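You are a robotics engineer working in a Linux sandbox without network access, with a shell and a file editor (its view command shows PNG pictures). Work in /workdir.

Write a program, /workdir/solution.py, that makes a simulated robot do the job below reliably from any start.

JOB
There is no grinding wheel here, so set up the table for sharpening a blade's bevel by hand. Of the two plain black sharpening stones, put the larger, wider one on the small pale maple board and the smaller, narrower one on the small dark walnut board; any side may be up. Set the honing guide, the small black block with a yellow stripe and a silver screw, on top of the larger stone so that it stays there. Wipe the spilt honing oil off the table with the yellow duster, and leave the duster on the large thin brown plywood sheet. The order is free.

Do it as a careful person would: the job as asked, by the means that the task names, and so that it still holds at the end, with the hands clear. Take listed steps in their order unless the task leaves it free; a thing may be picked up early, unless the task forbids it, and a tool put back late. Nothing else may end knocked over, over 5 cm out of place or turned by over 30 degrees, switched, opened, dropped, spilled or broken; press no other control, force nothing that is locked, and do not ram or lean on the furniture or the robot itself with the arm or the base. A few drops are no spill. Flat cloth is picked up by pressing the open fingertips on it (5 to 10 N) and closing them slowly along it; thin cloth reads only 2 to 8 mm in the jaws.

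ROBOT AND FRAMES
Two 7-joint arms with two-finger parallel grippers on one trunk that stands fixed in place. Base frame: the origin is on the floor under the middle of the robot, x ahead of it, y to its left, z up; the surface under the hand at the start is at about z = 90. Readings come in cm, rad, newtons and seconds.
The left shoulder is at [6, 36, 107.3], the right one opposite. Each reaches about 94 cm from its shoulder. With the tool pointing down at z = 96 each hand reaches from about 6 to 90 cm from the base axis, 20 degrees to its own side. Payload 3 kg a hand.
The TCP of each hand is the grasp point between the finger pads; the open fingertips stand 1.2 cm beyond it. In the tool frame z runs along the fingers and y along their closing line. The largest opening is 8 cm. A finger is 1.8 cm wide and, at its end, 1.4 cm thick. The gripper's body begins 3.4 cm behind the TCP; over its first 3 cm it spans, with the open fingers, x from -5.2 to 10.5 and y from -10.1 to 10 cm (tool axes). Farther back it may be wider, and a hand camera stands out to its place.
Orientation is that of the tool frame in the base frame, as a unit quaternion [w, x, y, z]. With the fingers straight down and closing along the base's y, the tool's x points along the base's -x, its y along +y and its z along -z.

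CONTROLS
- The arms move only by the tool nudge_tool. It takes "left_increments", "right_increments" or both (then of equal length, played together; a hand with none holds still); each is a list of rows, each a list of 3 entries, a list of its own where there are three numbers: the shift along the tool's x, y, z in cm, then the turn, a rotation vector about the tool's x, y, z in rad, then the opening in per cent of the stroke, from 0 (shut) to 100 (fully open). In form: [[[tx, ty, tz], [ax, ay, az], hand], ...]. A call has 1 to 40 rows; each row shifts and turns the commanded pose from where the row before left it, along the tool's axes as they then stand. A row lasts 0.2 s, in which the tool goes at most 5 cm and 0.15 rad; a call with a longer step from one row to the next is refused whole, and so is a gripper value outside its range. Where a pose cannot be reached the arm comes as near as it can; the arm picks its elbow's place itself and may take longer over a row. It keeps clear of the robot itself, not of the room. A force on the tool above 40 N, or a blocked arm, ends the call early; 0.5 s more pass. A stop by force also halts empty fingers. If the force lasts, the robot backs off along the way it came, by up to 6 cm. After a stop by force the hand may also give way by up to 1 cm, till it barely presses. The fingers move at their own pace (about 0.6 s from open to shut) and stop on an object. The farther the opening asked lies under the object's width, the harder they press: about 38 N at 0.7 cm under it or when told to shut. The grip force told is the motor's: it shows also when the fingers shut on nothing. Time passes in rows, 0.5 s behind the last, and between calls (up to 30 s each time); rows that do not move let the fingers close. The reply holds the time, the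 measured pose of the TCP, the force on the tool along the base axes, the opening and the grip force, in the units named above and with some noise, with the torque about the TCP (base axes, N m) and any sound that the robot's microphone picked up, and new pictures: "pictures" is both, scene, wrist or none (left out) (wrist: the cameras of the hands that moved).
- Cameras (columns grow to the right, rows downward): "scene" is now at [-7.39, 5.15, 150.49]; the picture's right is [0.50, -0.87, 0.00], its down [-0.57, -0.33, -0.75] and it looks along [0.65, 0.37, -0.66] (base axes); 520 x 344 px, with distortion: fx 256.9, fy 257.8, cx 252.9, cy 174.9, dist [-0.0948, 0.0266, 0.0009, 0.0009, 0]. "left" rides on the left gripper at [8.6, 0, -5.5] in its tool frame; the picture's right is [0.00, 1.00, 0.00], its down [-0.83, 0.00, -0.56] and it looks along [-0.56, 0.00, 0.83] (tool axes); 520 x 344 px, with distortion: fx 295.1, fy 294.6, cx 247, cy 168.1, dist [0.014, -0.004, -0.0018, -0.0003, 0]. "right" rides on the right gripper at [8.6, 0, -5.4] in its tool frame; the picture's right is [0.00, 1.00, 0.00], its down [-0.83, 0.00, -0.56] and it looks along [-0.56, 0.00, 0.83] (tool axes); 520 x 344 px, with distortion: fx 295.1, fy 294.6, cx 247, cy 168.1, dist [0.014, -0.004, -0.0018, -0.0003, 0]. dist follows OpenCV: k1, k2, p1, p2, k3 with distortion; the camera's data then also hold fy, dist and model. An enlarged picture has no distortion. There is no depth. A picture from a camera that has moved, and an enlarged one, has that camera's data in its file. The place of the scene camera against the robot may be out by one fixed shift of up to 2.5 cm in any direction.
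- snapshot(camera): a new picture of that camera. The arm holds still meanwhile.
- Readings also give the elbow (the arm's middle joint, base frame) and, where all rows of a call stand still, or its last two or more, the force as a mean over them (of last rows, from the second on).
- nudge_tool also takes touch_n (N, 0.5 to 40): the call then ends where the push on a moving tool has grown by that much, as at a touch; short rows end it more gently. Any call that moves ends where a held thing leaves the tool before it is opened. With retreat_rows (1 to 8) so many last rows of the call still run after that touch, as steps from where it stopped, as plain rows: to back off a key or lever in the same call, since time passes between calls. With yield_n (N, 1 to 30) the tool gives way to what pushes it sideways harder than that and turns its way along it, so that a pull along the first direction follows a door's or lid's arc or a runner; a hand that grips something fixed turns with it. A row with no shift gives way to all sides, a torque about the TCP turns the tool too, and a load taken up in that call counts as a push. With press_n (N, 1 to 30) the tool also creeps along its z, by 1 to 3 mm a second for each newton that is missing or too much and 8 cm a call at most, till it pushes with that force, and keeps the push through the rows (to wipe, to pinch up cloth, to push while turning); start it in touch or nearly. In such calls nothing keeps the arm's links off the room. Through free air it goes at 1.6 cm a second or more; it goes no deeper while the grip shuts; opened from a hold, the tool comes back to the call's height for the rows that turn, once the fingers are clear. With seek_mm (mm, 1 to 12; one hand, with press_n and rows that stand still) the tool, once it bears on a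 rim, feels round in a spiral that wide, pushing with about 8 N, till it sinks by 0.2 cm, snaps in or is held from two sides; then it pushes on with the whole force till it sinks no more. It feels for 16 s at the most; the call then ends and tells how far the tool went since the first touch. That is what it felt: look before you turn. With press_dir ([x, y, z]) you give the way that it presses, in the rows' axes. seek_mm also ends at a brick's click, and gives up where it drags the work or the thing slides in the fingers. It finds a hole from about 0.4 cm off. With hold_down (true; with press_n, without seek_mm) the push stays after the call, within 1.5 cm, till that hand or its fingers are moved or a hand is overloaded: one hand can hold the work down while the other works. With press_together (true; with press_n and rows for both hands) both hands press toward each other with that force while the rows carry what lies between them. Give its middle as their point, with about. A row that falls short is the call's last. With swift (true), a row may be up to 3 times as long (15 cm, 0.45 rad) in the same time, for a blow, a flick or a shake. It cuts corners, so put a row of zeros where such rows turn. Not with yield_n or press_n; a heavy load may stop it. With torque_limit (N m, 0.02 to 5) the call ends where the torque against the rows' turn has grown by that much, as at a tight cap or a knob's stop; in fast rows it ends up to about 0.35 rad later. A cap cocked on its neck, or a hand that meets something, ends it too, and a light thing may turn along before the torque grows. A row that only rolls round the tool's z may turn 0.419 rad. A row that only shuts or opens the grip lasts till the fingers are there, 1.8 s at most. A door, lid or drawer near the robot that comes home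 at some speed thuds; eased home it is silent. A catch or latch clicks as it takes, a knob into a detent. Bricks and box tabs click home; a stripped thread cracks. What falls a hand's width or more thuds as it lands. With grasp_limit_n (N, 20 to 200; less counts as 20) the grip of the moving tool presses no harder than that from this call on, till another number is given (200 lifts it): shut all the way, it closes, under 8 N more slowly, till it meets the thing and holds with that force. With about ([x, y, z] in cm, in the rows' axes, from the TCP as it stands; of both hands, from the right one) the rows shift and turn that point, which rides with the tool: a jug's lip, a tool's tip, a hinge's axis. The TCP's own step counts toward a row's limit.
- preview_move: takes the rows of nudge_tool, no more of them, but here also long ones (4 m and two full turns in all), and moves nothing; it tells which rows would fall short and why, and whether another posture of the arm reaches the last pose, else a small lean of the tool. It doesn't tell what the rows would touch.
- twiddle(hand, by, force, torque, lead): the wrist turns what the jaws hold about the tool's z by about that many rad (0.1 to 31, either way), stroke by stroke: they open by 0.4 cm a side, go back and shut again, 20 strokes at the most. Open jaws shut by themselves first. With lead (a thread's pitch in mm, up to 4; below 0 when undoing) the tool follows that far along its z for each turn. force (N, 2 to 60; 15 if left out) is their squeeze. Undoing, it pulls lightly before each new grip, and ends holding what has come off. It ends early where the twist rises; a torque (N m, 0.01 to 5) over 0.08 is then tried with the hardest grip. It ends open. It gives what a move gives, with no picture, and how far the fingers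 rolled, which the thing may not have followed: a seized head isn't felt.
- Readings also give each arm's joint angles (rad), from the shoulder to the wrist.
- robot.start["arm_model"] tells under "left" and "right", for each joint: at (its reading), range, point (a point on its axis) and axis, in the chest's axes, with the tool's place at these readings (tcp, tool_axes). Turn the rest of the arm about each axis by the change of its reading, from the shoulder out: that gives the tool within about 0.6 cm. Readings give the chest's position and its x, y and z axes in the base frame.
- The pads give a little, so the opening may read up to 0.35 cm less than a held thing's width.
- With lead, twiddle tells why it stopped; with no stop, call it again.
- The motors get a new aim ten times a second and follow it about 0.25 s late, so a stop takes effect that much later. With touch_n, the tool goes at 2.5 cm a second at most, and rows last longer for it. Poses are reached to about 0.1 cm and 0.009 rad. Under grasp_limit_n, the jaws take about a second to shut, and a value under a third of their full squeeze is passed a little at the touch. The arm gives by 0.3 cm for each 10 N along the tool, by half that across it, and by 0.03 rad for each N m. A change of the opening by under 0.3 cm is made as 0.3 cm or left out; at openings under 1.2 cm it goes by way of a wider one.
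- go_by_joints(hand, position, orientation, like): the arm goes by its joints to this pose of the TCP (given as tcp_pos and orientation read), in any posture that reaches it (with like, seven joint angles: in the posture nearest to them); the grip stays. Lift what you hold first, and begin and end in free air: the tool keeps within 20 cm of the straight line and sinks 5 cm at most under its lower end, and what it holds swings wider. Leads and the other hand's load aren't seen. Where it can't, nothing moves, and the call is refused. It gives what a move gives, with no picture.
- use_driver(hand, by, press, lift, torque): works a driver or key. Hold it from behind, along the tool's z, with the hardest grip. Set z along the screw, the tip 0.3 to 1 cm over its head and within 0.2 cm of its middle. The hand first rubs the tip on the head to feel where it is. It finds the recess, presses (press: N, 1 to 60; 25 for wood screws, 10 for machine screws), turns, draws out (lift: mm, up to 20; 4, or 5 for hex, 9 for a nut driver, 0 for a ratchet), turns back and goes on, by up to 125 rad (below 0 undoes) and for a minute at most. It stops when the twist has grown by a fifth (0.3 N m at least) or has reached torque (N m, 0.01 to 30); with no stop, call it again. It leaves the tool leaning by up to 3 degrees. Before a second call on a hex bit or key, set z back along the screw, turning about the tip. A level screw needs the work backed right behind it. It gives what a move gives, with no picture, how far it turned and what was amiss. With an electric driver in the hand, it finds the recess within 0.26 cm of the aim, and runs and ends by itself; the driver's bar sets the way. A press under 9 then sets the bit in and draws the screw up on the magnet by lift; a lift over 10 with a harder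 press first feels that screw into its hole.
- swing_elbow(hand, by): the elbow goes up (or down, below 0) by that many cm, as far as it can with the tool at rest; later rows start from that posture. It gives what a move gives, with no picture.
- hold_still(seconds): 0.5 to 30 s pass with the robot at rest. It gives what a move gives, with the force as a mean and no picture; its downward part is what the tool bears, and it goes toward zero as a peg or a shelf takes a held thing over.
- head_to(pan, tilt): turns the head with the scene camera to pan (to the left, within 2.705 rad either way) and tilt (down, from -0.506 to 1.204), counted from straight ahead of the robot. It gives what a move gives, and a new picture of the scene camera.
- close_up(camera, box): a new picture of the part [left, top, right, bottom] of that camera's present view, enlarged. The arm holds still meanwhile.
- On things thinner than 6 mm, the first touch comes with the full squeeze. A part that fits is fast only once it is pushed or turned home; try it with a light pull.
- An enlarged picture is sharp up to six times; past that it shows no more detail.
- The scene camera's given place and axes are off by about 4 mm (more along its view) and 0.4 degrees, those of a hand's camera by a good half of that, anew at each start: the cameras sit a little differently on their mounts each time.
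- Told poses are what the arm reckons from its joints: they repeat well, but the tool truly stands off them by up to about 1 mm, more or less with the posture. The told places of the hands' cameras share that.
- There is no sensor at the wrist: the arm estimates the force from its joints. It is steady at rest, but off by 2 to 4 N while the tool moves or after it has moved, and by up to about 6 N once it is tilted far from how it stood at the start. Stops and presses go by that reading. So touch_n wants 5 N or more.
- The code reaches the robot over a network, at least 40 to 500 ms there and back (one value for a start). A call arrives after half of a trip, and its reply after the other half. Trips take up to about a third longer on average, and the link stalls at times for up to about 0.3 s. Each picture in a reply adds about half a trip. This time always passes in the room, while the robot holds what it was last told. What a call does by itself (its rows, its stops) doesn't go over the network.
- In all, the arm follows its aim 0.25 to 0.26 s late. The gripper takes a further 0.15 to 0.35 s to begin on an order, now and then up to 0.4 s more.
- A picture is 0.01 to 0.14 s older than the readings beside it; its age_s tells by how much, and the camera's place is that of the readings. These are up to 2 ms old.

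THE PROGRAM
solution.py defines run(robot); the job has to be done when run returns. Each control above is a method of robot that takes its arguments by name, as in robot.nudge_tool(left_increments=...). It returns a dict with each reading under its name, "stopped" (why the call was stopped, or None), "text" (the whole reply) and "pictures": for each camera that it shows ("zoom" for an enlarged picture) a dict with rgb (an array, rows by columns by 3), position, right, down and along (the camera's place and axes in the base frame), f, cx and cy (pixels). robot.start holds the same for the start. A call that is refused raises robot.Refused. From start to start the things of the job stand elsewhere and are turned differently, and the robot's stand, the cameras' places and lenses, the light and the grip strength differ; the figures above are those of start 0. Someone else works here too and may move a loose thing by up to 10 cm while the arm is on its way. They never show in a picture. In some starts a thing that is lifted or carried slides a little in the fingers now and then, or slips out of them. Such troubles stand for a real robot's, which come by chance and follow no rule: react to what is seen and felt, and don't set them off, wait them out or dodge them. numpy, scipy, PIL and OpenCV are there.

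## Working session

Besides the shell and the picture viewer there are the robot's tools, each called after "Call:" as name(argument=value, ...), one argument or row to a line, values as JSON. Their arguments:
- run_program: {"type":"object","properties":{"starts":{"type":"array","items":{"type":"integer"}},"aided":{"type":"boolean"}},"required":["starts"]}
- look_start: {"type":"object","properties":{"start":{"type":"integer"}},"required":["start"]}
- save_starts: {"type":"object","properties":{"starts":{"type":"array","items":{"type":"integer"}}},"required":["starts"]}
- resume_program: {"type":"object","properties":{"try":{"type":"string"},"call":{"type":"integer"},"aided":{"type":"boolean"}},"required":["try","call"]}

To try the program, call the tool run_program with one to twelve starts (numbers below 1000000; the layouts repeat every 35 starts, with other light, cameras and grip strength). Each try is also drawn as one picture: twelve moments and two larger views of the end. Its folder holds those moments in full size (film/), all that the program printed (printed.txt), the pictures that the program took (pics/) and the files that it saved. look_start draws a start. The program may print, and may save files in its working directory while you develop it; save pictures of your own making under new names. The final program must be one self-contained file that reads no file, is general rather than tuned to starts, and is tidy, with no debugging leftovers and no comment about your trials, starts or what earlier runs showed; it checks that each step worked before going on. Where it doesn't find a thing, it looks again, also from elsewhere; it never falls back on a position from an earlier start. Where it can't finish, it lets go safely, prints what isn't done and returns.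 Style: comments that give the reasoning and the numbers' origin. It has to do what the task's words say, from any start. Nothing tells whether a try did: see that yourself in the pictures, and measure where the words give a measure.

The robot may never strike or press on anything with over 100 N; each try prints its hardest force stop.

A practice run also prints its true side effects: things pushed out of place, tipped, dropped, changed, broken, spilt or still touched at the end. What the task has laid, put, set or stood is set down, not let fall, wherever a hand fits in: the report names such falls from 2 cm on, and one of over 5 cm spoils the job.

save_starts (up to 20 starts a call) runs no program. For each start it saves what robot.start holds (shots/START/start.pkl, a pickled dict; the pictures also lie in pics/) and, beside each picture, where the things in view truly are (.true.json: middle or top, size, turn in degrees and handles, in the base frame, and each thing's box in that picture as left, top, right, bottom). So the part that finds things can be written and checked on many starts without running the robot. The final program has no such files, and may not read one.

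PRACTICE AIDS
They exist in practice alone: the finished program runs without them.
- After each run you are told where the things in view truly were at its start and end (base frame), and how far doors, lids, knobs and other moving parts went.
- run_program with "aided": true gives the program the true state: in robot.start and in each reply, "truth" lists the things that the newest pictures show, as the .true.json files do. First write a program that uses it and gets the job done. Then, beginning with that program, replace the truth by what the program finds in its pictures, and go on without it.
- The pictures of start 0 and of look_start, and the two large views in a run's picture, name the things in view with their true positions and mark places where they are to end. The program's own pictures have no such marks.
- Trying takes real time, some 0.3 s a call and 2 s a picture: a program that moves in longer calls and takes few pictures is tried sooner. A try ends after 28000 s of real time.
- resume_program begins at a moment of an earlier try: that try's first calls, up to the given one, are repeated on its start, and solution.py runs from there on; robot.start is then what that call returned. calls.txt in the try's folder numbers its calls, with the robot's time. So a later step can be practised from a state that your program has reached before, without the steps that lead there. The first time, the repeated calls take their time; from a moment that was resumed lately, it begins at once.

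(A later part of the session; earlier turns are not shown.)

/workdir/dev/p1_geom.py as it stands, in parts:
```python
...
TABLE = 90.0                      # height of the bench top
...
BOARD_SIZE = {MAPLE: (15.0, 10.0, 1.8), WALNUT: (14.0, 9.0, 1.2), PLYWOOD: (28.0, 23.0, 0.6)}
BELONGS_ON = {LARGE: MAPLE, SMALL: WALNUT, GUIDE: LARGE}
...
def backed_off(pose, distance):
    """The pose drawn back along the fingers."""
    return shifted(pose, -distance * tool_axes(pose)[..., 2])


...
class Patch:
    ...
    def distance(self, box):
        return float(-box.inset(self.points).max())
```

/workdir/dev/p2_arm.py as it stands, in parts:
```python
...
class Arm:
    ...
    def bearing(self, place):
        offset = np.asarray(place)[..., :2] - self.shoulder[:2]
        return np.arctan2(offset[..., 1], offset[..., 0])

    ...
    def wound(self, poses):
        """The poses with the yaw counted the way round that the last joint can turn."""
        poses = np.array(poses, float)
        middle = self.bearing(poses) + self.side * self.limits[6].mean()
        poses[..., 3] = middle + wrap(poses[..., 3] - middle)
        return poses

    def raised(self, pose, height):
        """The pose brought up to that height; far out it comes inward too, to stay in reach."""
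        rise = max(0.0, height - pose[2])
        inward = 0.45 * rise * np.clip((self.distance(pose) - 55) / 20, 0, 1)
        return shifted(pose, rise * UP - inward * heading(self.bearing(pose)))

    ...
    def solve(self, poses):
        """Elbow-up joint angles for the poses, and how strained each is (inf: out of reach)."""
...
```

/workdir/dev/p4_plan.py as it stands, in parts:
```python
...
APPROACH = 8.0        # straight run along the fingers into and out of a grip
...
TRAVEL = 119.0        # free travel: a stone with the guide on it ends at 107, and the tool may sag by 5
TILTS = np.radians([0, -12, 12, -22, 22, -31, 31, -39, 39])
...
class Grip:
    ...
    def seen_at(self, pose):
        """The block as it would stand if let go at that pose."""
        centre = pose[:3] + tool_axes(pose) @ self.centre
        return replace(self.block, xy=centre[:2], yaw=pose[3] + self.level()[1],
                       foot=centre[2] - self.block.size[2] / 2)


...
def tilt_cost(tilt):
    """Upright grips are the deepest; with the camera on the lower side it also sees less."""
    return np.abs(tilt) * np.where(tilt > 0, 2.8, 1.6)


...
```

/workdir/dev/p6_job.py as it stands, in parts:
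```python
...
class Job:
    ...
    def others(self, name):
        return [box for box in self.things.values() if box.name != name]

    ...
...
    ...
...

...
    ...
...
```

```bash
            if hand.arm is not arm:
                hand.make_room([place[:2] for place in places])
        return self.hands[arm.hand]

    def on_bench(self, xy):
        return cv2.pointPolygonTest(self.bench, tuple(map(float, xy)), True) > -1.0

    # ---- what is done and what comes next

    def in_place(self, name):
        block, under = self.things[name], self.things[BELONGS_ON[name]]
        if abs(block.foot - under.top) > 0.5:
            return False
        if name == GUIDE:
            return under.inset(block.xy) > 0.5
        return under.inset(block.corners()).min() > 0

    def duster_in_place(self):
        return np.mean(self.things[PLYWOOD].inset(self.cloth.points) > -0.5) > 0.93

    def undone(self):
        if self.cloth is None:
            return ["anything: the things of the job were not all found"]
        return ([f"the {name} is not on the {BELONGS_ON[name]}" for name in BLOCK_SIZE if not self.in_place(name)]
                + ["oil is left on the bench"] * bool(self.oil.area)
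                + ["the duster is not on the plywood"] * (not self.duster_in_place()))

    def next_step(self):
        """The duster comes first: it may lie over a board, and no stack is there yet to be
        brushed by it. Only blocks that stand in its way are dealt with before."""
        if self.oil.area or not self.duster_in_place():
            for name in (LARGE, SMALL, GUIDE):
                if self.hinders_duster(self.things[name]):
                    return self.clear_away(name)
            plan = self.plan_duster(list(self.things.values()))
            if plan:
                return self.use_duster(*plan)
            for name in (LARGE, SMALL, GUIDE):
                if self.plan_duster(self.others(name)):
                    return self.clear_away(name)
            for name in (LARGE, SMALL):
                if not self.in_place(name):
                    return self.clear_away(name)
            raise Trouble("there is no way to handle the duster")
        for name in (SMALL, LARGE, GUIDE):
            if not self.in_place(name):
                return self.bring_home(name)

    # ---- places for blocks

    def home_spots(self, name):
        under = self.things[BELONGS_ON[name]]
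        if name == GUIDE:
            # Lengthwise on the stone there is most leeway along the guide, where it can slide.
            return [Spot(under.xy, under.top, 4 * abs(skew), under.yaw + skew) for skew in (0, -0.3, 0.3, -0.6, 0.6)]
        block, spots = self.things[name], []
        for offset, yaw in product(product((0, -2, 2, -3.5, 3.5), (0, -1.2, 1.2)), np.arange(12) * np.pi / 12):
            put = replace(block, xy=under.xy + under.axes[:2, :2] @ offset, yaw=under.yaw + yaw)
            if under.inset(put.corners()).min() > 1.0:
                spots.append(Spot(put.xy, under.top, 0.5 * np.linalg.norm(offset), put.yaw))
        return self.with_room_for_guide(spots) if name == LARGE else spots

    def with_room_for_guide(self, spots):
        """The spots for the larger stone, each charged with what it would take to put the guide on it."""
        guide, height = self.things[GUIDE], self.things[LARGE].size[2]
        obstacles = Obstacles([box for box in self.others(GUIDE) if box.name != LARGE])
        tops = np.array([(*spot.xy, spot.height + height + 2.3 + HOVER + 1, spot.yaw) for spot in spots])
        extra = np.full(len(spots), 6.0)
        for arm in self.arms:
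            direct = {}
            for cost, pose, _ in grasps(arm, guide, obstacles):
                direct.setdefault(pose[4], cost)
            for tilt, flip in product(TILTS[:5], (0, np.pi)):
                poses = arm.wound(np.column_stack([tops[:, :3], tops[:, 3] + flip, np.full(len(tops), tilt)]))
                extra = np.minimum(extra, direct.get(tilt, 3 + tilt_cost(tilt)) + arm.solve(poses)[1])
        return [replace(spot, cost=spot.cost + more) for spot, more in zip(spots, extra - extra.min())]

    def parking_spots(self, name):
        """Bare places on the bench, well away from all other things and from the duster's work."""
        block, spots = self.things[name], []
        low, high = self.bench.reshape(-1, 2).min(0), self.bench.reshape(-1, 2).max(0)
        for xy in product(np.arange(low[0], high[0], 3.0), np.arange(low[1], high[1], 3.0)):
            put = replace(block, xy=np.array(xy), foot=TABLE)
            if not self.on_bench(xy) or self.hinders_duster(put, 1.5):
                continue
            gaps = [-box.inset(put.xy) - np.hypot(*block.size[:2]) / 2 for box in self.others(name)]
            if min(gaps) > 1.0:
                spots.append(Spot(put.xy, TABLE, 0.03 * np.linalg.norm(put.xy - block.xy) + 0.3 * max(0, 5 - min(gaps))))
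        return spots

    def relay_spots(self, name):
        """Parking places from which a hand can go on to take the block to where it belongs."""
        block, goal = self.things[name], self.things[BELONGS_ON[name]]
        arm = min(self.arms, key=lambda arm: arm.distance(goal.xy))
        return [replace(spot, cost=spot.cost + 0.1 * abs(arm.distance(spot.xy) - 52))
                for spot in self.parking_spots(name)
                if 38 < arm.distance(spot.xy) < 70 and np.linalg.norm(spot.xy - block.xy) > 4]

    def hinders_duster(self, block, spare=0.0):
        """Could the cloth sweep the block over? Held by its middle it spreads some 10 cm, and the
        strokes go 1.5 cm beyond the oil."""
        if not self.oil.area and self.duster_in_place():
            return False
        return (self.cloth.distance(block) < 3.0 + spare
                or self.things[PLYWOOD].inset(block.xy) > -1.0 - spare
                or bool(self.oil.area) and self.oil.distance(block) < 11.0 + spare)

    def clear_away(self, name):
        """Out of the duster's way: straight to its board if that is out of the way too."""
        def home(name):
            block, under = self.things[name], self.things[BELONGS_ON[name]]
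            if name == GUIDE or self.cloth.distance(under) < 1.0:
                return []
            spots = self.home_spots(name)
            put = [replace(block, xy=spot.xy, yaw=spot.yaw, foot=spot.height) for spot in spots]
            return [spot for spot, box in zip(spots, put) if not self.hinders_duster(box, 1.0)]

        plan = None if self.in_place(name) else best_move(self.arms, self.things[name], home(name), self.others(name))
        if plan and self.plan_duster(self.others(name) + [plan[3].seen_at(plan[4])]):
            return self.move_block(name, home)
        return self.move_block(name, self.parking_spots)

    def bring_home(self, name):
        under = self.things[BELONGS_ON[name]]
        for other in self.others(name):
            stray = other.name in BLOCK_SIZE and other is not under and not self.in_place(other.name)
            if stray and under.inset(other.xy) > 0:
                return self.move_block(other.name, self.home_spots if other.name != GUIDE else self.parking_spots,
                                       self.parking_spots)
        return self.move_block(name, self.home_spots, self.relay_spots)

    # ---- moving a block

    def move_block(self, name, *choices):
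        """Brings the block to a spot from the first of the choices that is within reach."""
        block, guide = self.things[name], self.things[GUIDE]
        if name != GUIDE and guide.foot > block.top - 0.5 and block.inset(guide.xy) > -1:
            return self.move_block(GUIDE, self.parking_spots)
        for spots in choices:
            plan = best_move(self.arms, block, spots(name), self.others(name))
            if plan:
                break
        else:
            raise Trouble(f"there is no way to move the {name}")
        _, arm, grasp, grip, placing = plan
        hand = self.take_turn(arm, [grasp, placing])
        if self.pick_up(hand, grasp, grip):
            self.set_down(hand, spots, placing)

    def pick_up(self, hand, grasp, grip):
        """False if the block is no longer where the plan had it, so that a new one is needed."""
        name = grip.block.name

        def follow():
            """Looks, and shifts the grasp with the block; false if that is too far for the plan."""
            block = self.look_at(hand, name)
            turn = wrap(block.yaw - grip.block.yaw, np.pi)
            pose = shifted(grasp, block.centre - grasp[:3] + turned(turn) @ (grasp[:3] - grip.block.centre))
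            pose[3] += turn
            clear = Obstacles(self.others(name)).clearance(hand.arm, way_out(hand.arm, pose), grip.opening).min()
            near = np.linalg.norm(block.centre - grip.block.centre) < 2 and abs(turn) < 0.25
            return pose if near and block.size == grip.block.size and clear > 0.4 else None

        hand.travel(hand.arm.raised(backed_off(grasp, APPROACH), TRAVEL))
        if (pose := follow()) is None:
            return False
        hand.opening = grip.opening
        hand.move(backed_off(pose, APPROACH), step=3.0)
        if (pose := follow()) is None:
            return False
        if hand.move(backed_off(pose, APPROACH - 1.5), pose, step=0.5, touch_n=8):
            raise Trouble(f"the fingers met something on their way to the {name}")
        if (last := follow()) is None or np.linalg.norm(last[:3] - pose[:3]) > 0.9:
            hand.rise()
            return False
        hand.jaws(grip.width - 0.9, rows=5)
        if abs(hand.width - grip.width + 0.1) > 0.4:
            hand.jaws(grip.opening, rows=4)
            raise Trouble(f"the jaws found something other than the {name}")
        hand.opening = 0.0
        hand.load = self.grip_as_shut(hand, grip)
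        hand.move(shifted(pose, HOVER * UP), step=0.7)
        self.check_load(hand)
        return True

    def grip_as_shut(self, hand, grip):
        """The jaws have centred the block and squared it to themselves."""
        found = Grip.at(hand.pose, self.things[grip.block.name], grip.width)
        return replace(grip, centre=found.centre * (1, 0, 1))

    def check_load(self, hand):
        if abs(hand.width - hand.load.width + 0.1) > 0.5:
            raise Trouble(f"the {hand.load.block.name} has slipped out of the fingers")

    def set_down(self, hand, spots, placing):
        name = hand.load.block.name
        for _ in range(5):
            self.carry(hand, shifted(placing, HOVER * UP))
            self.look_while_holding(hand)
            choice = best_placing(hand.arm, hand.load, spots(name), Obstacles(self.others(name)), placing[3])
            if choice is None:
                raise Trouble(f"the place for the {name} is out of reach now")
            off, placing = choice[1] - placing, choice[1]
            if np.linalg.norm(off[:3]) < 1.0 and np.linalg.norm(off[3:]) < 0.15:
                break
        else:
            raise Trouble(f"the place for the {name} does not stay put")
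        hand.move(shifted(placing, 0.9 * UP), step=0.6)
        self.let_go(hand, placing)
        self.look_at(hand, name)
        hand.rise()

    def carry(self, hand, pose):
        way = carrying_way(hand.arm, hand.load, hand.pose, pose, self.others(hand.load.block.name), self.on_bench)
        if way is None:
            raise Trouble(f"there is no way to carry the {hand.load.block.name}")
        hand.move(*way, step=2.5, turn=0.12)
        self.check_load(hand)

    def let_go(self, hand, placing):
        """Lowers the block till it stands, opens slowly so that it can settle, and draws back."""
        grip, deepest = hand.load, shifted(placing, -1.2 * UP)
        for _ in range(6):
            before = hand.pose[2]
            if not hand.move(deepest, step=0.15, touch_n=6):
                raise Trouble(f"there is nothing under the {grip.block.name}")
            # The force reading wanders by some newtons, so an early touch counts only if it repeats.
            if hand.pose[2] < placing[2] + 0.25 or before - hand.pose[2] < 0.3:
                break
        self.check_load(hand)
        pose = hand.pose
        hand.jaws(grip.width + 0.6, rows=3)
        hand.load = None
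        self.things[grip.block.name] = replace(grip.seen_at(pose), foot=grip.seen_at(placing).foot)
        hand.jaws(grip.opening, rows=2)
        hand.move(backed_off(pose, 4), backed_off(pose, APPROACH), step=1.0)

    # ---- the duster

    def strokes(self, yaw=0.0):
        """Corners of a back-and-forth path over the oil, 1.5 cm beyond it, as offsets from its middle."""
        local = (self.oil.points - self.oil.xy) @ turned(yaw)[:2, :2]
        low, high = local.min(0) - 1.5, local.max(0) + 1.5
        lanes = np.linspace(low[0], high[0], int(np.ceil((high[0] - low[0]) / 1.8)) + 1)
        ends = [(x, y, 0) for i, x in enumerate(lanes) for y in (low[1], high[1])[::1 - 2 * (i % 2)]]
        return np.array(ends) @ turned(yaw).T

    def plan_pinch(self, arm, boxes):
        """The pinch nearest the cloth's middle with both fingertips on cloth at one height."""
        boards = [box for box in boxes if box.name in BOARD_SIZE]
        offsets = [np.zeros(2)] + [r * heading(arm.bearing(self.cloth.xy) + np.pi + a)[:2]
                                   for r in (2, 4, 6, 8) for a in (0, -0.6, 0.6)]
        places = [(*(self.cloth.xy + d), support_height(self.cloth.xy + d, boards) + 0.3, 0.45 * np.linalg.norm(d))
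                  for d in offsets]

        def fits(poses):
            feet = np.array(list(product((-1.5, 1.5), (-6.0, 0.0, 6.0), (0.0,))))
            feet = poses[:, None, :3] + feet @ turned(poses[:, 3]).transpose(0, 2, 1)
            return self.cloth.covers(feet).all(1) & (np.ptp(support_height(feet[..., :2], boards), axis=1) == 0)

        raised = [box for box in boxes if box.name in BLOCK_SIZE or box.inset(self.cloth.xy) < 0]
        return best_cloth_pose(arm, places, Obstacles(raised), 8.0, fits=fits)

    def plan_laying(self, arm, boxes, from_yaw):
        """On the plywood; if that is out of this arm's reach, on the wiped place for the other one."""
        sheet = self.things[PLYWOOD]
        inward = -heading(arm.bearing(sheet.xy))[:2]
        places = [(*(sheet.xy + r * inward), sheet.top + 1.5, 0.8 * r) for r in (0, 1.5, 3)]
        if np.linalg.norm(self.cloth.xy - self.spill.xy) > 8:
            places.append((*self.spill.xy, TABLE + 1.5, 8.0))
        return best_cloth_pose(arm, places, Obstacles([box for box in boxes if box.name != PLYWOOD]), 5.0, from_yaw)

    def plan_duster(self, boxes):
        """(arm, pinch pose, wiping pose or None, laying pose) by the better arm, or None."""
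        best = (np.inf, None)
        for arm in self.arms:
            if not (pinch := self.plan_pinch(arm, boxes)):
                continue
            wipe = (0.0, None)
            if self.oil.area:
                reach = np.linalg.norm(self.oil.points - self.oil.xy, axis=1).max() + 2.5
                wipe = best_cloth_pose(arm, [(*self.oil.xy, TABLE + 0.8, 0)], Obstacles(boxes), 1.0, pinch[1][3],
                                       reach * heading(np.arange(8) * np.pi / 4))
            lay = wipe and self.plan_laying(arm, boxes, (pinch[1] if wipe[1] is None else wipe[1])[3])
            if lay and pinch[0] + wipe[0] + lay[0] < best[0]:
                best = (pinch[0] + wipe[0] + lay[0], (arm, pinch[1], wipe[1], lay[1]))
        return best[1]

    def use_duster(self, arm, pinch, wipe, lay):
        hand = self.take_turn(arm, [pose for pose in (pinch, wipe, lay) if pose is not None])
        cloth = self.cloth
        hand.opening = 8.0
        hand.travel(arm.raised(pinch, TRAVEL))
        hand.jaws(8.0)
        for height in (None, pinch[2] + 14):
            if height:
                hand.move(arm.raised(pinch, height))
            if not self.duster_still_there(hand):
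                return
        self.pinch_up(hand, pinch)
        # Half the cloth's diagonal hangs down, and as much more as the pinch is off its middle.
        hang = CLOTH_RADIUS + np.linalg.norm(pinch[:2] - cloth.xy)
        height = max(box.bulk.top for box in self.things.values()) + hang + 2
        self.lift_cloth(hand, height)
        if wipe is not None:
            self.lower_cloth(hand, wipe, height)
            self.wipe(hand, wipe)
            self.lift_cloth(hand, height)
        self.lower_cloth(hand, lay, height)
        hand.jaws(5.0, rows=3)
        hand.load = None
        hand.move(shifted(hand.pose, 2 * UP), arm.raised(lay, TRAVEL + 4), step=2.5)
        self.survey()

    def down(self, hand):
        """Straight down, in the tool's axes."""
        return (-hand.axes[2]).round(4).tolist()

    def pinch_up(self, hand, pinch):
        hand.move(shifted(pinch, 3 * UP), step=3.0)
        hand.move(shifted(pinch, -0.6 * UP), step=0.3, touch_n=6)
        press = {"press_n": 7, "press_dir": self.down(hand)}
        hand.nudge([(np.zeros(3), np.zeros(3), cm) for cm in [8.0] * 4 + [*np.linspace(7.6, 0, 20)] + [0.0] * 3], **press)
        hand.opening, hand.load = 0.0, DUSTER

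    def check_cloth(self, hand):
        if hand.width < 0.12:
            raise Trouble("the duster is not in the fingers")

    def lift_cloth(self, hand, height):
        pose = hand.pose
        hand.move(shifted(pose, 2 * UP), hand.arm.raised(pose, height), step=2.0)
        self.check_cloth(hand)

    def lower_cloth(self, hand, pose, height):
        """Over the place, high enough for the cloth to hang clear of all, then down onto it."""
        hand.move(hand.arm.raised(pose, height), step=3.0)
        self.check_cloth(hand)
        hand.move(shifted(pose, 3 * UP), step=2.5)
        hand.move(pose, step=0.4, touch_n=6)
        self.check_cloth(hand)

    def wipe(self, hand, pose):
        press = {"press_n": 6, "press_dir": self.down(hand)}
        hand.nudge([(np.zeros(3), np.zeros(3), 0.0)] * 3, **press)
        for part in np.array_split(self.strokes(pose[3]), 2):
            level = shifted(pose, (hand.pose[2] - pose[2]) * UP)
            hand.move(*(shifted(level, stroke) for stroke in part), step=1.5, **press)
            self.check_cloth(hand)
        self.oil = Patch([], self.oil.cell)

    # ---- the whole

    def recover(self):
        """After any trouble: whatever is still held is set down, and both hands come up."""
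        for hand in self.hands.values():
            hand.call("hold_still", seconds=0.5)
            grip = hand.load
            if isinstance(grip, Grip) and abs(hand.width - grip.width) < 1.0:
                self.put_aside(hand)
            elif grip == DUSTER and hand.width > 0.12:
                pose = hand.pose
                hand.move(shifted(pose, (TABLE + 5 - pose[2]) * UP), step=1.0, touch_n=8)
            if hand.load is not None:
                hand.jaws(min(8.0, hand.width + FINGER_ROOM), rows=3)
                hand.load = None
            hand.rise()

    def put_aside(self, hand):
        name = hand.load.block.name
        self.things[name] = hand.load.seen_at(hand.pose)
        choice = best_placing(hand.arm, hand.load, self.parking_spots(name), Obstacles(self.others(name)), hand.pose[3])
        placing = choice[1] if choice else shifted(hand.pose, (TABLE - self.things[name].foot) * UP)
        hand.move(shifted(hand.pose, HOVER * UP), step=1.0)
        if choice:
            self.carry(hand, shifted(placing, HOVER * UP))
        self.let_go(hand, placing)

    def work(self):
        troubles, unsure = 0, True
        for _ in range(40):
            try:
                if unsure:
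                    self.recover()
                    self.survey()
                    unsure = False
                if self.undone():
                    self.next_step()
                elif self.surveyed:
                    return
                else:
                    self.survey()
            except (Trouble, self.robot.Refused) as trouble:
                print(f"Trouble: {trouble}.")
                troubles, unsure = troubles + 1, True
                if troubles > 9:
                    break
        self.recover()


def run(robot):
    job = Job(robot)
    job.work()
    for item in job.undone():
        print(f"Not done: {item}.")
E
cat > dev/p3_stub.py <<'E'
class View:
    def __init__(self, picture, hand=None): self.picture=picture
E
cat > dev/hook_log.py <<'E'

# ---------------- development only
import pickle, time, inspect
_T0=time.time(); _LOG=[]
class _Spy:
    def __init__(s,robot): s._r=robot; s.start=robot.start; s.Refused=robot.Refused; s.truth=robot.start.get('truth'); s.last=dict(robot.start); s.n=0; s.keep('start',robot.start)
    def keep(s,tag,r,extra=None):
        for cam,p in (r.get('pictures') or {}).items():
            q=dict(p); q['rgb']=cv2.imencode('.png',p['rgb'][...,::-1])[1]
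            _LOG.append(dict(tag=tag,n=s.n,cam=cam,pic=q,truth=r.get('truth'),reading={k:v for k,v in s.last.items() if k not in('pictures','truth','text')},extra=extra))
    def __getattr__(s,name):
        f=getattr(s._r,name)
        def g(**k):
            st=[fr.function for fr in inspect.stack()[1:9] if fr.function not in('call','nudge','move','g','run','work','next_step','_run','<module>')]
            tag='<'.join(st[:3]); s.n+=1
            try: r=f(**k)
            except s.Refused as e: print(s.n,name,tag,'REFUSED',e); raise
            s.last.update(r)
            if r.get('pictures'):
                s.truth=r.get('truth'); h=_JOB.hands.get(k.get('camera'))
                ld=h.load if h else None
                s.keep(tag,r,dict(load=(ld.block.name,ld.block.size,ld.width,ld.centre,ld.axes) if isinstance(ld,Grip) else ld,things={n:(b.size,b.xy,b.yaw,b.foot) for n,b in _JOB.things.items()}))
            h='left' if 'left_increments' in k or k.get('hand')=='left' else 'right'
            if 't' in r and name!='hold_still':
                o=r[h+'_orientation']
                print(f"{s.n} t{r['t']:.0f} w{time.time()-_T0:.0f} {h[0]} {name[:5]} {tag} p{r[h+'_tcp_pos']} F{r[h+'_force']} w{r[h+'_gripper_width']} el{r[h+'_elbow']} q4 {r[h+'_joint angles'][3]}",(r['stopped'] or '')[:150], *[l for l in r['text'].split('\n') if 'sound' in l or 'hear' in l])
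            return r
        return g
_run=run
_init=Job.__init__
def _i(self,robot):
    global _JOB; _JOB=self; _init(self,robot)
Job.__init__=_i
def run(robot):
    try: _run(_Spy(robot))
    finally: pickle.dump(_LOG,open('log.pkl','wb'))
E
cat > dev/hook_truth.py <<'E'

_NAMES={'honing guide':GUIDE,'figured maple sample':MAPLE,'walnut cover plate':WALNUT,'thin plywood offcut':PLYWOOD}
def _absorb(job,skip=None):
    for t in job.robot.truth:
        n=t['name']
        if n=='yellow duster':
            c=np.array(t['corners'],np.float32)[:,:2]; hull=cv2.convexHull(c)
            pts=[(x,y) for x in np.arange(c[:,0].min(),c[:,0].max(),.5) for y in np.arange(c[:,1].min(),c[:,1].max(),.5) if cv2.pointPolygonTest(hull,(float(x),float(y)),False)>0]
            job.cloth=Patch(pts,.5)
        name=_NAMES.get(n)
        if n=='sharpening stone': name=LARGE if max(t['size'])>10.65 else SMALL
        if not name or name==skip: continue
        if name in BOARD_SIZE: job.things[name]=Box(name,BOARD_SIZE[name],np.array(t['centre'][:2]),np.radians(t['yaw']+90),t['foot_top_z'][0])
        else:
            if t['tilt']>3: print('TILTED',t)
            job.things[name]=Box(name,BLOCK_SIZE[name],np.array(t['centre'][:2]),np.radians(t['yaw']),t['foot_top_z'][0])
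def _survey(self):
    for hand in self.hands.values():
        if hand.pose[2]<110: hand.rise()
    for hand in sorted(self.hands.values(),key=lambda h:h.arm.side*(h.arm.bearing(h.pose)-h.start_bearing)):
        hand.opening=8.0
        hand.travel(hand.perch(yaw=0.55))
    for hand in self.hands.values():
        for k,(yaw,tilt) in enumerate(((0.55,0),(-0.55,0),(0,-0.5))):
            if k: hand.move(hand.perch(yaw=yaw,tilt=tilt,distance=50+8*tilt))
            hand.look(); _absorb(self)
    if self.spill is None:
        sheet=[t for t in self.robot.start['truth'] if 'duster' in t['name']][0]
        c=np.array(sheet['own_corners'])[:,:2]; e=c[2]-c[1]; a=np.round((np.arctan2(e[1],e[0])-0.148)/(np.pi/4))*np.pi/4
        cs=[k for k in range(8) if 0]
        cc=np.array(sheet['centre'][:2]); a=0 if cc[1]>50 else -np.pi/4
        o=cc+turned(a)[:2,:2]@[-15.4,-18.5]
        self.spill=self.oil=Patch([o+d for d in product(np.arange(-3,3,.25),repeat=2) if np.hypot(*d)<3],.25)
        pts=[b.xy for b in self.things.values()]+[self.cloth.xy,o]
        self.bench=cv2.convexHull(np.array(pts,np.float32))
    self.surveyed=True
def _look_at(self,hand,name):
    hand.look(); _absorb(self); return self.things[name]
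def _lwh(self,hand):
    hand.look(); _absorb(self,hand.load.block.name)
    b=hand.load.seen_at(hand.pose); print('held est',b.centre.round(2),round(np.degrees(b.yaw)),[(t['centre'],t['yaw'],t['tilt']) for t in self.robot.truth if 'size' in t and np.linalg.norm(t['centre']-b.centre)<4])
def _dst(self,hand):
    old=self.cloth; hand.look(); _absorb(self); return np.linalg.norm(old.xy-self.cloth.xy)<1.5
Job.survey=_survey; Job.look_at=_look_at; Job.look_while_holding=_lwh; Job.duster_still_there=_dst
E
sed -i 's/^CLOTH_RADIUS = /DUSTER = "duster"\nCLOTH_RADIUS = /' dev/p1_geom.py
cat dev/p1_geom.py dev/p2_arm.py dev/p3_stub.py dev/p4_plan.py dev/p5_motion.py dev/p6_job.py dev/hook_log.py dev/hook_truth.py > solution.py
cat > dev/fake.py <<'E'
"""Kinematic stand-in for the robot, to test the job's logic offline (truth-based)."""
import sys,json,pickle,copy,os,time,io,contextlib
import numpy as np
from scipy.spatial.transform import Rotation as Rot
sys.path.insert(0,'/workdir'); import solution as S
class Fake:
    class Refused(Exception): pass
    def __init__(s,n):
        s.start=pickle.load(open(f'/workdir/shots/{n}/start.pkl','rb'))
        th=sum((json.load(open(f'/workdir/shots/{n}/pics/000_{c}.true.json'))['things'] for c in('scene','left','right')),[])
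        s.th=list({(t['name'],tuple(t['centre'])):t for t in th}.values()); s.start['truth']=copy.deepcopy(s.th)
        s.p={h:np.array(s.start[h+'_tcp_pos']) for h in S.HANDS}; s.R={h:np.diag([-1.,1,-1]) for h in S.HANDS}; s.w={h:8. for h in S.HANDS}; s.held={h:None for h in S.HANDS}; s.t=0
    def rd(s,stopped=None):
        r={'t':s.t,'stopped':stopped,'text':''}
        for h in S.HANDS:
            q=Rot.from_matrix(s.R[h]).as_quat()
            r.update({h+'_tcp_pos':s.p[h].round(2).tolist(),h+'_orientation':[q[3],*q[:3]],h+'_gripper_width':round(s.w[h],2),h+'_force':[],h+'_elbow':[],h+'_joint angles':[0]*7})
        return r
    def hold_still(s,seconds): return s.rd()
    def snapshot(s,camera): return {'stopped':None,'text':'','pictures':{camera:dict(rgb=np.zeros((4,4,3),np.uint8))},'truth':copy.deepcopy(s.th)}
    def go_by_joints(s,hand,position,orientation,like):
        s.p[hand]=np.array(position); s.R[hand]=Rot.from_quat([*orientation[1:],orientation[0]]).as_matrix(); s.t+=3; return s.rd()
    def nudge_tool(s,**k):
        h='left' if 'left_increments' in k else 'right'; rows=k[h+'_increments']; assert len(rows)<=40; s.t+=.7
        for d,a,g in rows:
            assert np.linalg.norm(d)<=5 and np.linalg.norm(a)<=.15
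            s.t+=.2; s.p[h]=s.p[h]+s.R[h]@d; s.R[h]=s.R[h]@Rot.from_rotvec(a).as_matrix(); w=g/12.5
            if s.held[h] is None and w<s.w[h]:
                for t in s.th:
                    if ('stone' in t['name'] or 'guide' in t['name']) and np.linalg.norm(s.p[h][:2]-t['centre'][:2])<1.5 and t['foot_top_z'][0]<s.p[h][2]<t['foot_top_z'][1]:
                        A=S.turned(np.radians(t['yaw'])); wd=np.abs(s.R[h][:,1]@A)@t['size']
                        if w<wd: s.held[h]=(t,(t['centre']-s.p[h])@s.R[h],s.R[h].T@A,wd)
                    if 'duster' in t['name'] and 'press_n' in k and w<.8: s.held[h]=(t,None,None,.8)
            if s.held[h] and w>s.held[h][3]:
                t=s.held[h][0]; s.held[h]=None
                if 'duster' in t['name']: t['corners']=[[*(s.p[h][:2]+d),91] for d in((-8,-8),(8,-8),(8,8),(-8,8))]
            s.w[h]=s.held[h][3] if s.held[h] else w
            if s.held[h] and s.held[h][1] is not None:
                t,c,A,_=s.held[h]; c=s.p[h]+s.R[h]@c; A=s.R[h]@A; t['centre']=c.round(2).tolist(); t['yaw']=np.degrees(np.arctan2(A[1,0],A[0,0])); hh=t['size'][2]/2; t['foot_top_z']=[c[2]-hh,c[2]+hh]
                sup=90
                for o in s.th:
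                    if o is not t and 'size' in o and 'neck' not in o['name'] and (np.abs((c-o['centre'])@S.turned(np.radians(o['yaw'])))[:2]<np.array(o['size'][:2])/2).all(): sup=max(sup,o['foot_top_z'][1])
                if 'touch_n' in k and c[2]-hh<sup: return s.rd('as was asked')
        return s.rd()
if __name__=='__main__':
    os.chdir('/tmp')
    _mb=S.Job.set_down
    def mb(self,hand,spots,placing):
        print('##',hand.name,hand.load.block.name,spots.__name__,'tilt %.0f'%np.degrees(placing[4]),placing[:2].round(0)); _mb(self,hand,spots,placing)
    S.Job.set_down=mb; _ud=S.Job.use_duster
    def ud(self,arm,p,w,l):
        print('## duster',arm.hand,'off %.1f'%np.linalg.norm(p[:2]-self.cloth.xy),*['None' if x is None else '(%.0f %.0f y%.0f t%.0f)'%(*x[:2],*np.degrees(x[3:])) for x in(p,w,l)]); _ud(self,arm,p,w,l)
    S.Job.use_duster=ud
    for n in map(int,sys.argv[1:]):
        f=Fake(n); t0=time.time(); o=io.StringIO()
        with contextlib.redirect_stdout(o): S.run(f)
        print(n,'t=%.0f cpu=%.0f'%(f.t,time.time()-t0),' | '.join(l.replace('## ','') for l in o.getvalue().split('\n') if l[:2] in('##','Tr','No')),flush=True)
E
export OMP_NUM_THREADS=1 OPENBLAS_NUM_THREADS=1; (python3 dev/fake.py $(seq 0 9) > /tmp/a.txt 2>&1 & python3 dev/fake.py $(seq 10 19) >/tmp/b.txt 2>&1; wait); cat /tmp/a.txt /tmp/b.txt | cut -c1-600
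```

```text
Traceback (most recent call last):
  File "/workdir/dev/fake.py", line 56, in <module>
    with contextlib.redirect_stdout(o): S.run(f)
                                        ~~~~~^^^
  File "/workdir/solution.py", line 1075, in run
    try: _run(_Spy(robot))
         ~~~~^^^^^^^^^^^^^
  File "/workdir/solution.py", line 1038, in run
    job.work()
    ~~~~~~~~^^
  File "/workdir/solution.py", line 1020, in work
    self.survey()
    ~~~~~~~~~~~^^
  File "/workdir/solution.py", line 1102, in _survey
    hand.look(); _absorb(self)
                 ~~~~~~~^^^^^^
  File "/workdir/solution.py", line 1083, in _absorb
    c=np.array(t['corners'],np.float32)[:,:2]; hull=cv2.convexHull(c)
                                                    ~~~~~~~~~~~~~~^^^
cv2.error: OpenCV(4.12.0) /io/opencv/modules/imgproc/src/convhull.cpp:143: error: (-215:Assertion failed) total >= 0 && (depth == CV_32F || depth == CV_32S) in function 'convexHull'

Traceback (most recent call last):
  File "/workdir/dev/fake.py", line 56, in <module>
    with contextlib.redirect_stdout(o): S.run(f)
                                        ~~~~~^^^
  File "/workdir/solution.py", line 1075, in run
    try: _run(_Spy(robot))
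         ~~~~^^^^^^^^^^^^^
  File "/workdir/solution.py", line 1038, in run
    job.work()
    ~~~~~~~~^^
  File "/workdir/solution.py", line 1020, in work
    self.survey()
    ~~~~~~~~~~~^^
  File "/workdir/solution.py", line 1102, in _survey
    hand.look(); _absorb(self)
                 ~~~~~~~^^^^^^
  File "/workdir/solution.py", line 1083, in _absorb
    c=np.array(t['corners'],np.float32)[:,:2]; hull=cv2.convexHull(c)
                                                    ~~~~~~~~~~~~~~^^^
cv2.error: OpenCV(4.12.0) /io/opencv/modules/imgproc/src/convhull.cpp:143: error: (-215:Assertion failed) total >= 0 && (depth == CV_32F || depth == CV_32S) in function 'convexHull'
```

```bash
cd /workdir; sed -i "s/c=np.array(t\['corners'\],np.float32)\[:,:2\]; hull/c=np.array(t['corners'],np.float32)[:,:2].copy(); hull/" dev/hook_truth.py
cat > dev/b_truth.sh <<'E'
cd /workdir; cat dev/p1_geom.py dev/p2_arm.py dev/p3_stub.py dev/p4_plan.py dev/p5_motion.py dev/p6_job.py dev/hook_log.py dev/hook_truth.py > solution.py
E
cat > dev/fk.sh <<'E'
cd /workdir; export OMP_NUM_THREADS=1 OPENBLAS_NUM_THREADS=1; (python3 dev/fake.py $1 > /tmp/a.txt 2>&1 & python3 dev/fake.py $2 >/tmp/b.txt 2>&1; wait); cat /tmp/a.txt /tmp/b.txt | sed 's/ stone//g; s/_spots//g; s/honing //g' | cut -c1-520
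E
sh dev/b_truth.sh; sh dev/fk.sh "$(seq 0 9)" "$(seq 10 19)"
```

```text
0 t=218 cpu=17 right larger parking tilt 12 [38. 32.] | left smaller home tilt -12 [64. 48.] | duster left off 0.0 (57 70 y40 t0) (42 52 y40 t-12) (62 8 y40 t0) | left larger home tilt -22 [64. 33.] | left guide home tilt -12 [64. 34.]
1 t=218 cpu=20 left larger parking tilt -0 [65.  6.] | left smaller home tilt -31 [86.  8.] | duster left off 0.0 (93 27 y-180 t-39) (70 25 y-140 t0) (53 -20 y-140 t0) | right larger home tilt -0 [72. -4.] | right guide home tilt -12 [72. -4.]
2 t=196 cpu=13 right larger home tilt -0 [72. -4.] | duster left off 0.0 (93 27 y-180 t-39) (70 25 y-180 t0) (52 -18 y-180 t0) | left smaller home tilt -12 [81.  9.] | right guide home tilt -0 [72. -4.]
3 t=189 cpu=10 duster left off 4.0 (90 28 y-180 t-22) (70 25 y-180 t0) (54 -18 y-180 t0) | left smaller home tilt 22 [85. 10.] | left larger home tilt -0 [69.  1.] | left guide home tilt -0 [69.  1.]
4 t=278 cpu=19 left larger home tilt -31 [49. 44.] | duster left off 0.0 (42 80 y60 t0) (27 62 y60 t-22) (43 17 y60 t0) | left smaller home tilt -31 [50. 62.] | Trouble: there is no way to move the guide. | Trouble: there is no way to move the guide. | Trouble: there is no way to move the guide. | Trouble: there is no way to move the guide. | Trouble: there is no way to move the guide. | Trouble: there is no way to move the guide. | Trouble: there is no way to move the guide. | Trouble: there is no way to move the 
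5 t=192 cpu=13 left larger home tilt -0 [64.  2.] | duster left off 0.0 (94 27 y-180 t-39) (70 25 y-180 t0) (53 -20 y-180 t0) | left smaller home tilt -39 [88.  8.] | left guide home tilt -0 [64.  2.]
6 t=189 cpu=11 left smaller home tilt -31 [87.  9.] | duster left off 2.0 (92 27 y-180 t-31) (70 25 y-100 t0) (49 -16 y-100 t0) | right larger home tilt -12 [72. -4.] | right guide home tilt -0 [72. -4.]
7 t=191 cpu=9 duster left off 0.0 (57 70 y80 t0) (42 52 y-60 t0) (62 8 y-60 t0) | left smaller home tilt -22 [62. 46.] | left larger home tilt -12 [65. 31.] | left guide home tilt -12 [65. 31.]
8 t=192 cpu=10 duster left off 0.0 (52 70 y120 t0) (37 52 y80 t-22) (57 8 y60 t0) | left smaller home tilt -31 [61. 51.] | left larger home tilt -12 [57. 33.] | left guide home tilt -0 [57. 32.]
9 t=195 cpu=9 duster left off 0.0 (93 27 y-180 t-39) (70 25 y-180 t0) (53 -20 y-180 t0) | left smaller home tilt -22 [83.  7.] | right larger home tilt -0 [72. -4.] | right guide home tilt -0 [72. -4.]
10 t=191 cpu=12 left smaller home tilt 22 [84.  9.] | duster left off 0.0 (93 27 y-180 t-39) (70 25 y-140 t0) (53 -20 y-140 t0) | right larger home tilt -0 [73. -2.] | right guide home tilt -22 [72. -2.]
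11 t=194 cpu=14 left smaller home tilt -31 [85.  7.] | duster left off 0.0 (93 27 y-180 t-39) (70 25 y-180 t0) (53 -20 y-180 t0) | right larger home tilt -0 [66. -1.] | left guide home tilt -0 [66. -1.]
12 t=190 cpu=10 left smaller home tilt -12 [54. 53.] | duster left off 0.0 (42 80 y100 t0) (27 62 y60 t-22) (47 18 y60 t0) | left larger home tilt -22 [37. 45.] | left guide home tilt -22 [37. 45.]
13 t=191 cpu=12 right larger home tilt -0 [ 70. -24.] | duster left off 4.0 (90 7 y-200 t-39) (70 3 y-200 t0) (52 -40 y-240 t-39) | right smaller home tilt -12 [ 80. -11.] | right guide home tilt -0 [ 70. -24.]
14 t=220 cpu=16 left smaller parking tilt -0 [64.  8.] | duster left off 2.0 (92 27 y-180 t-22) (70 25 y-140 t0) (54 -19 y-140 t0) | left smaller home tilt 31 [88. 11.] | right larger home tilt -22 [77.  0.] | right guide home tilt -22 [77.  0.]
15 t=190 cpu=9 duster left off 0.0 (93 27 y-180 t-39) (70 25 y-180 t0) (50 -18 y-180 t0) | left smaller home tilt -22 [84.  9.] | right larger home tilt -0 [72. -4.] | right guide home tilt -0 [72. -4.]
16 t=197 cpu=13 right larger home tilt -0 [ 72. -26.] | duster left off 6.0 (88 8 y-200 t-31) (70 3 y-60 t0) (51 -41 y-240 t-39) | right smaller home tilt -22 [82. -6.] | right guide home tilt -0 [ 72. -26.]
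17 t=190 cpu=10 duster left off 0.0 (93 27 y-180 t-39) (70 25 y-180 t0) (53 -20 y-180 t0) | left smaller home tilt -12 [79. 10.] | right larger home tilt -0 [71. -8.] | right guide home tilt -0 [71. -8.]
18 t=223 cpu=10 duster left off 0.0 (47 75 y40 t0) (32 57 y20 t-22) (51 11 y20 t0) | left smaller home tilt -39 [49. 60.] | left larger home tilt -31 [59. 38.] | right guide relay tilt 12 [46. 32.] | left guide home tilt -0 [58. 38.]
19 t=241 cpu=12 duster left off 6.0 (90 11 y-200 t-31) (70 4 y-200 t0) (70 4 y-200 t0) | duster right off 0.0 (70 4 y-60 t0) None (49 -44 y-60 t0) | right smaller home tilt -22 [83. -6.] | right larger home tilt -31 [ 72. -26.] | right guide home tilt -0 [ 72. -26.]
```

```bash
cd /workdir; python3 - <<'E'
s=open('dev/p6_job.py').read()
old=s[s.index("    def relay_spots("):s.index("    def hinders_duster(")]
new='''    def relay_spots(self, name):
        """Parking places at which the arm nearer to the block's goal can take it over."""
        block, goal = self.things[name], self.things[BELONGS_ON[name]]
        arm = min(self.arms, key=lambda arm: arm.distance(goal.xy))
        spots = [replace(spot, yaw=arm.bearing(spot.xy) + skew) for spot in self.parking_spots(name)
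                 for skew in (0, -0.4, 0.4) if np.linalg.norm(spot.xy - block.xy) > 4]
        if not spots:
            return []
        taking = np.full(len(spots), np.inf)
        for tilt in TILTS[:5]:
            poses = arm.wound([(*spot.xy, TABLE + block.size[2] - 1, spot.yaw, tilt) for spot in spots])
            high = [arm.raised(backed_off(pose, APPROACH), TRAVEL) for pose in poses]
            taking = np.minimum(taking, arm.solve(poses)[1] + arm.solve(high)[1] + tilt_cost(tilt))
        return [replace(spot, cost=spot.cost + cost) for spot, cost in zip(spots, taking) if np.isfinite(cost)]

'''
s=s.replace(old,new)
s=s.replace('''        if plan and self.plan_duster(self.others(name) + [plan[3].seen_at(plan[4])]):
''','''        staying = [box for box in self.others(name) if box.name in BOARD_SIZE or not self.hinders_duster(box)]
        if plan and self.plan_duster(staying + [plan[3].seen_at(plan[4])]):
''')
s=s.replace("np.arange(low[0], high[0], 3.0), np.arange(low[1], high[1], 3.0)","np.arange(low[0], high[0], 2.0), np.arange(low[1], high[1], 2.0)")
open('dev/p6_job.py','w').write(s)
E
sh dev/b_truth.sh; sh dev/fk.sh "4 0" "1 18"
```

```text
4 t=222 cpu=14 left larger home tilt -31 [49. 44.] | duster left off 0.0 (42 80 y60 t0) (27 62 y60 t-22) (43 17 y60 t0) | left smaller home tilt -31 [50. 62.] | right guide relay tilt -12 [32. 38.] | left guide home tilt -22 [49. 44.]
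0 t=191 cpu=13 left larger home tilt -22 [64. 33.] | left smaller home tilt -12 [64. 48.] | duster left off 0.0 (57 70 y40 t0) (42 52 y40 t-12) (62 8 y40 t0) | left guide home tilt -12 [64. 34.]
1 t=195 cpu=15 right larger home tilt -12 [72. -4.] | left smaller home tilt -31 [86.  8.] | duster left off 0.0 (93 27 y-180 t-39) (70 25 y-180 t0) (53 -20 y-180 t0) | right guide home tilt -12 [72. -5.]
18 t=224 cpu=13 duster left off 0.0 (47 75 y40 t0) (32 57 y20 t-22) (51 11 y20 t0) | left smaller home tilt -39 [49. 60.] | left larger home tilt -31 [59. 38.] | right guide relay tilt -12 [41. 35.] | left guide home tilt -22 [59. 38.]
```

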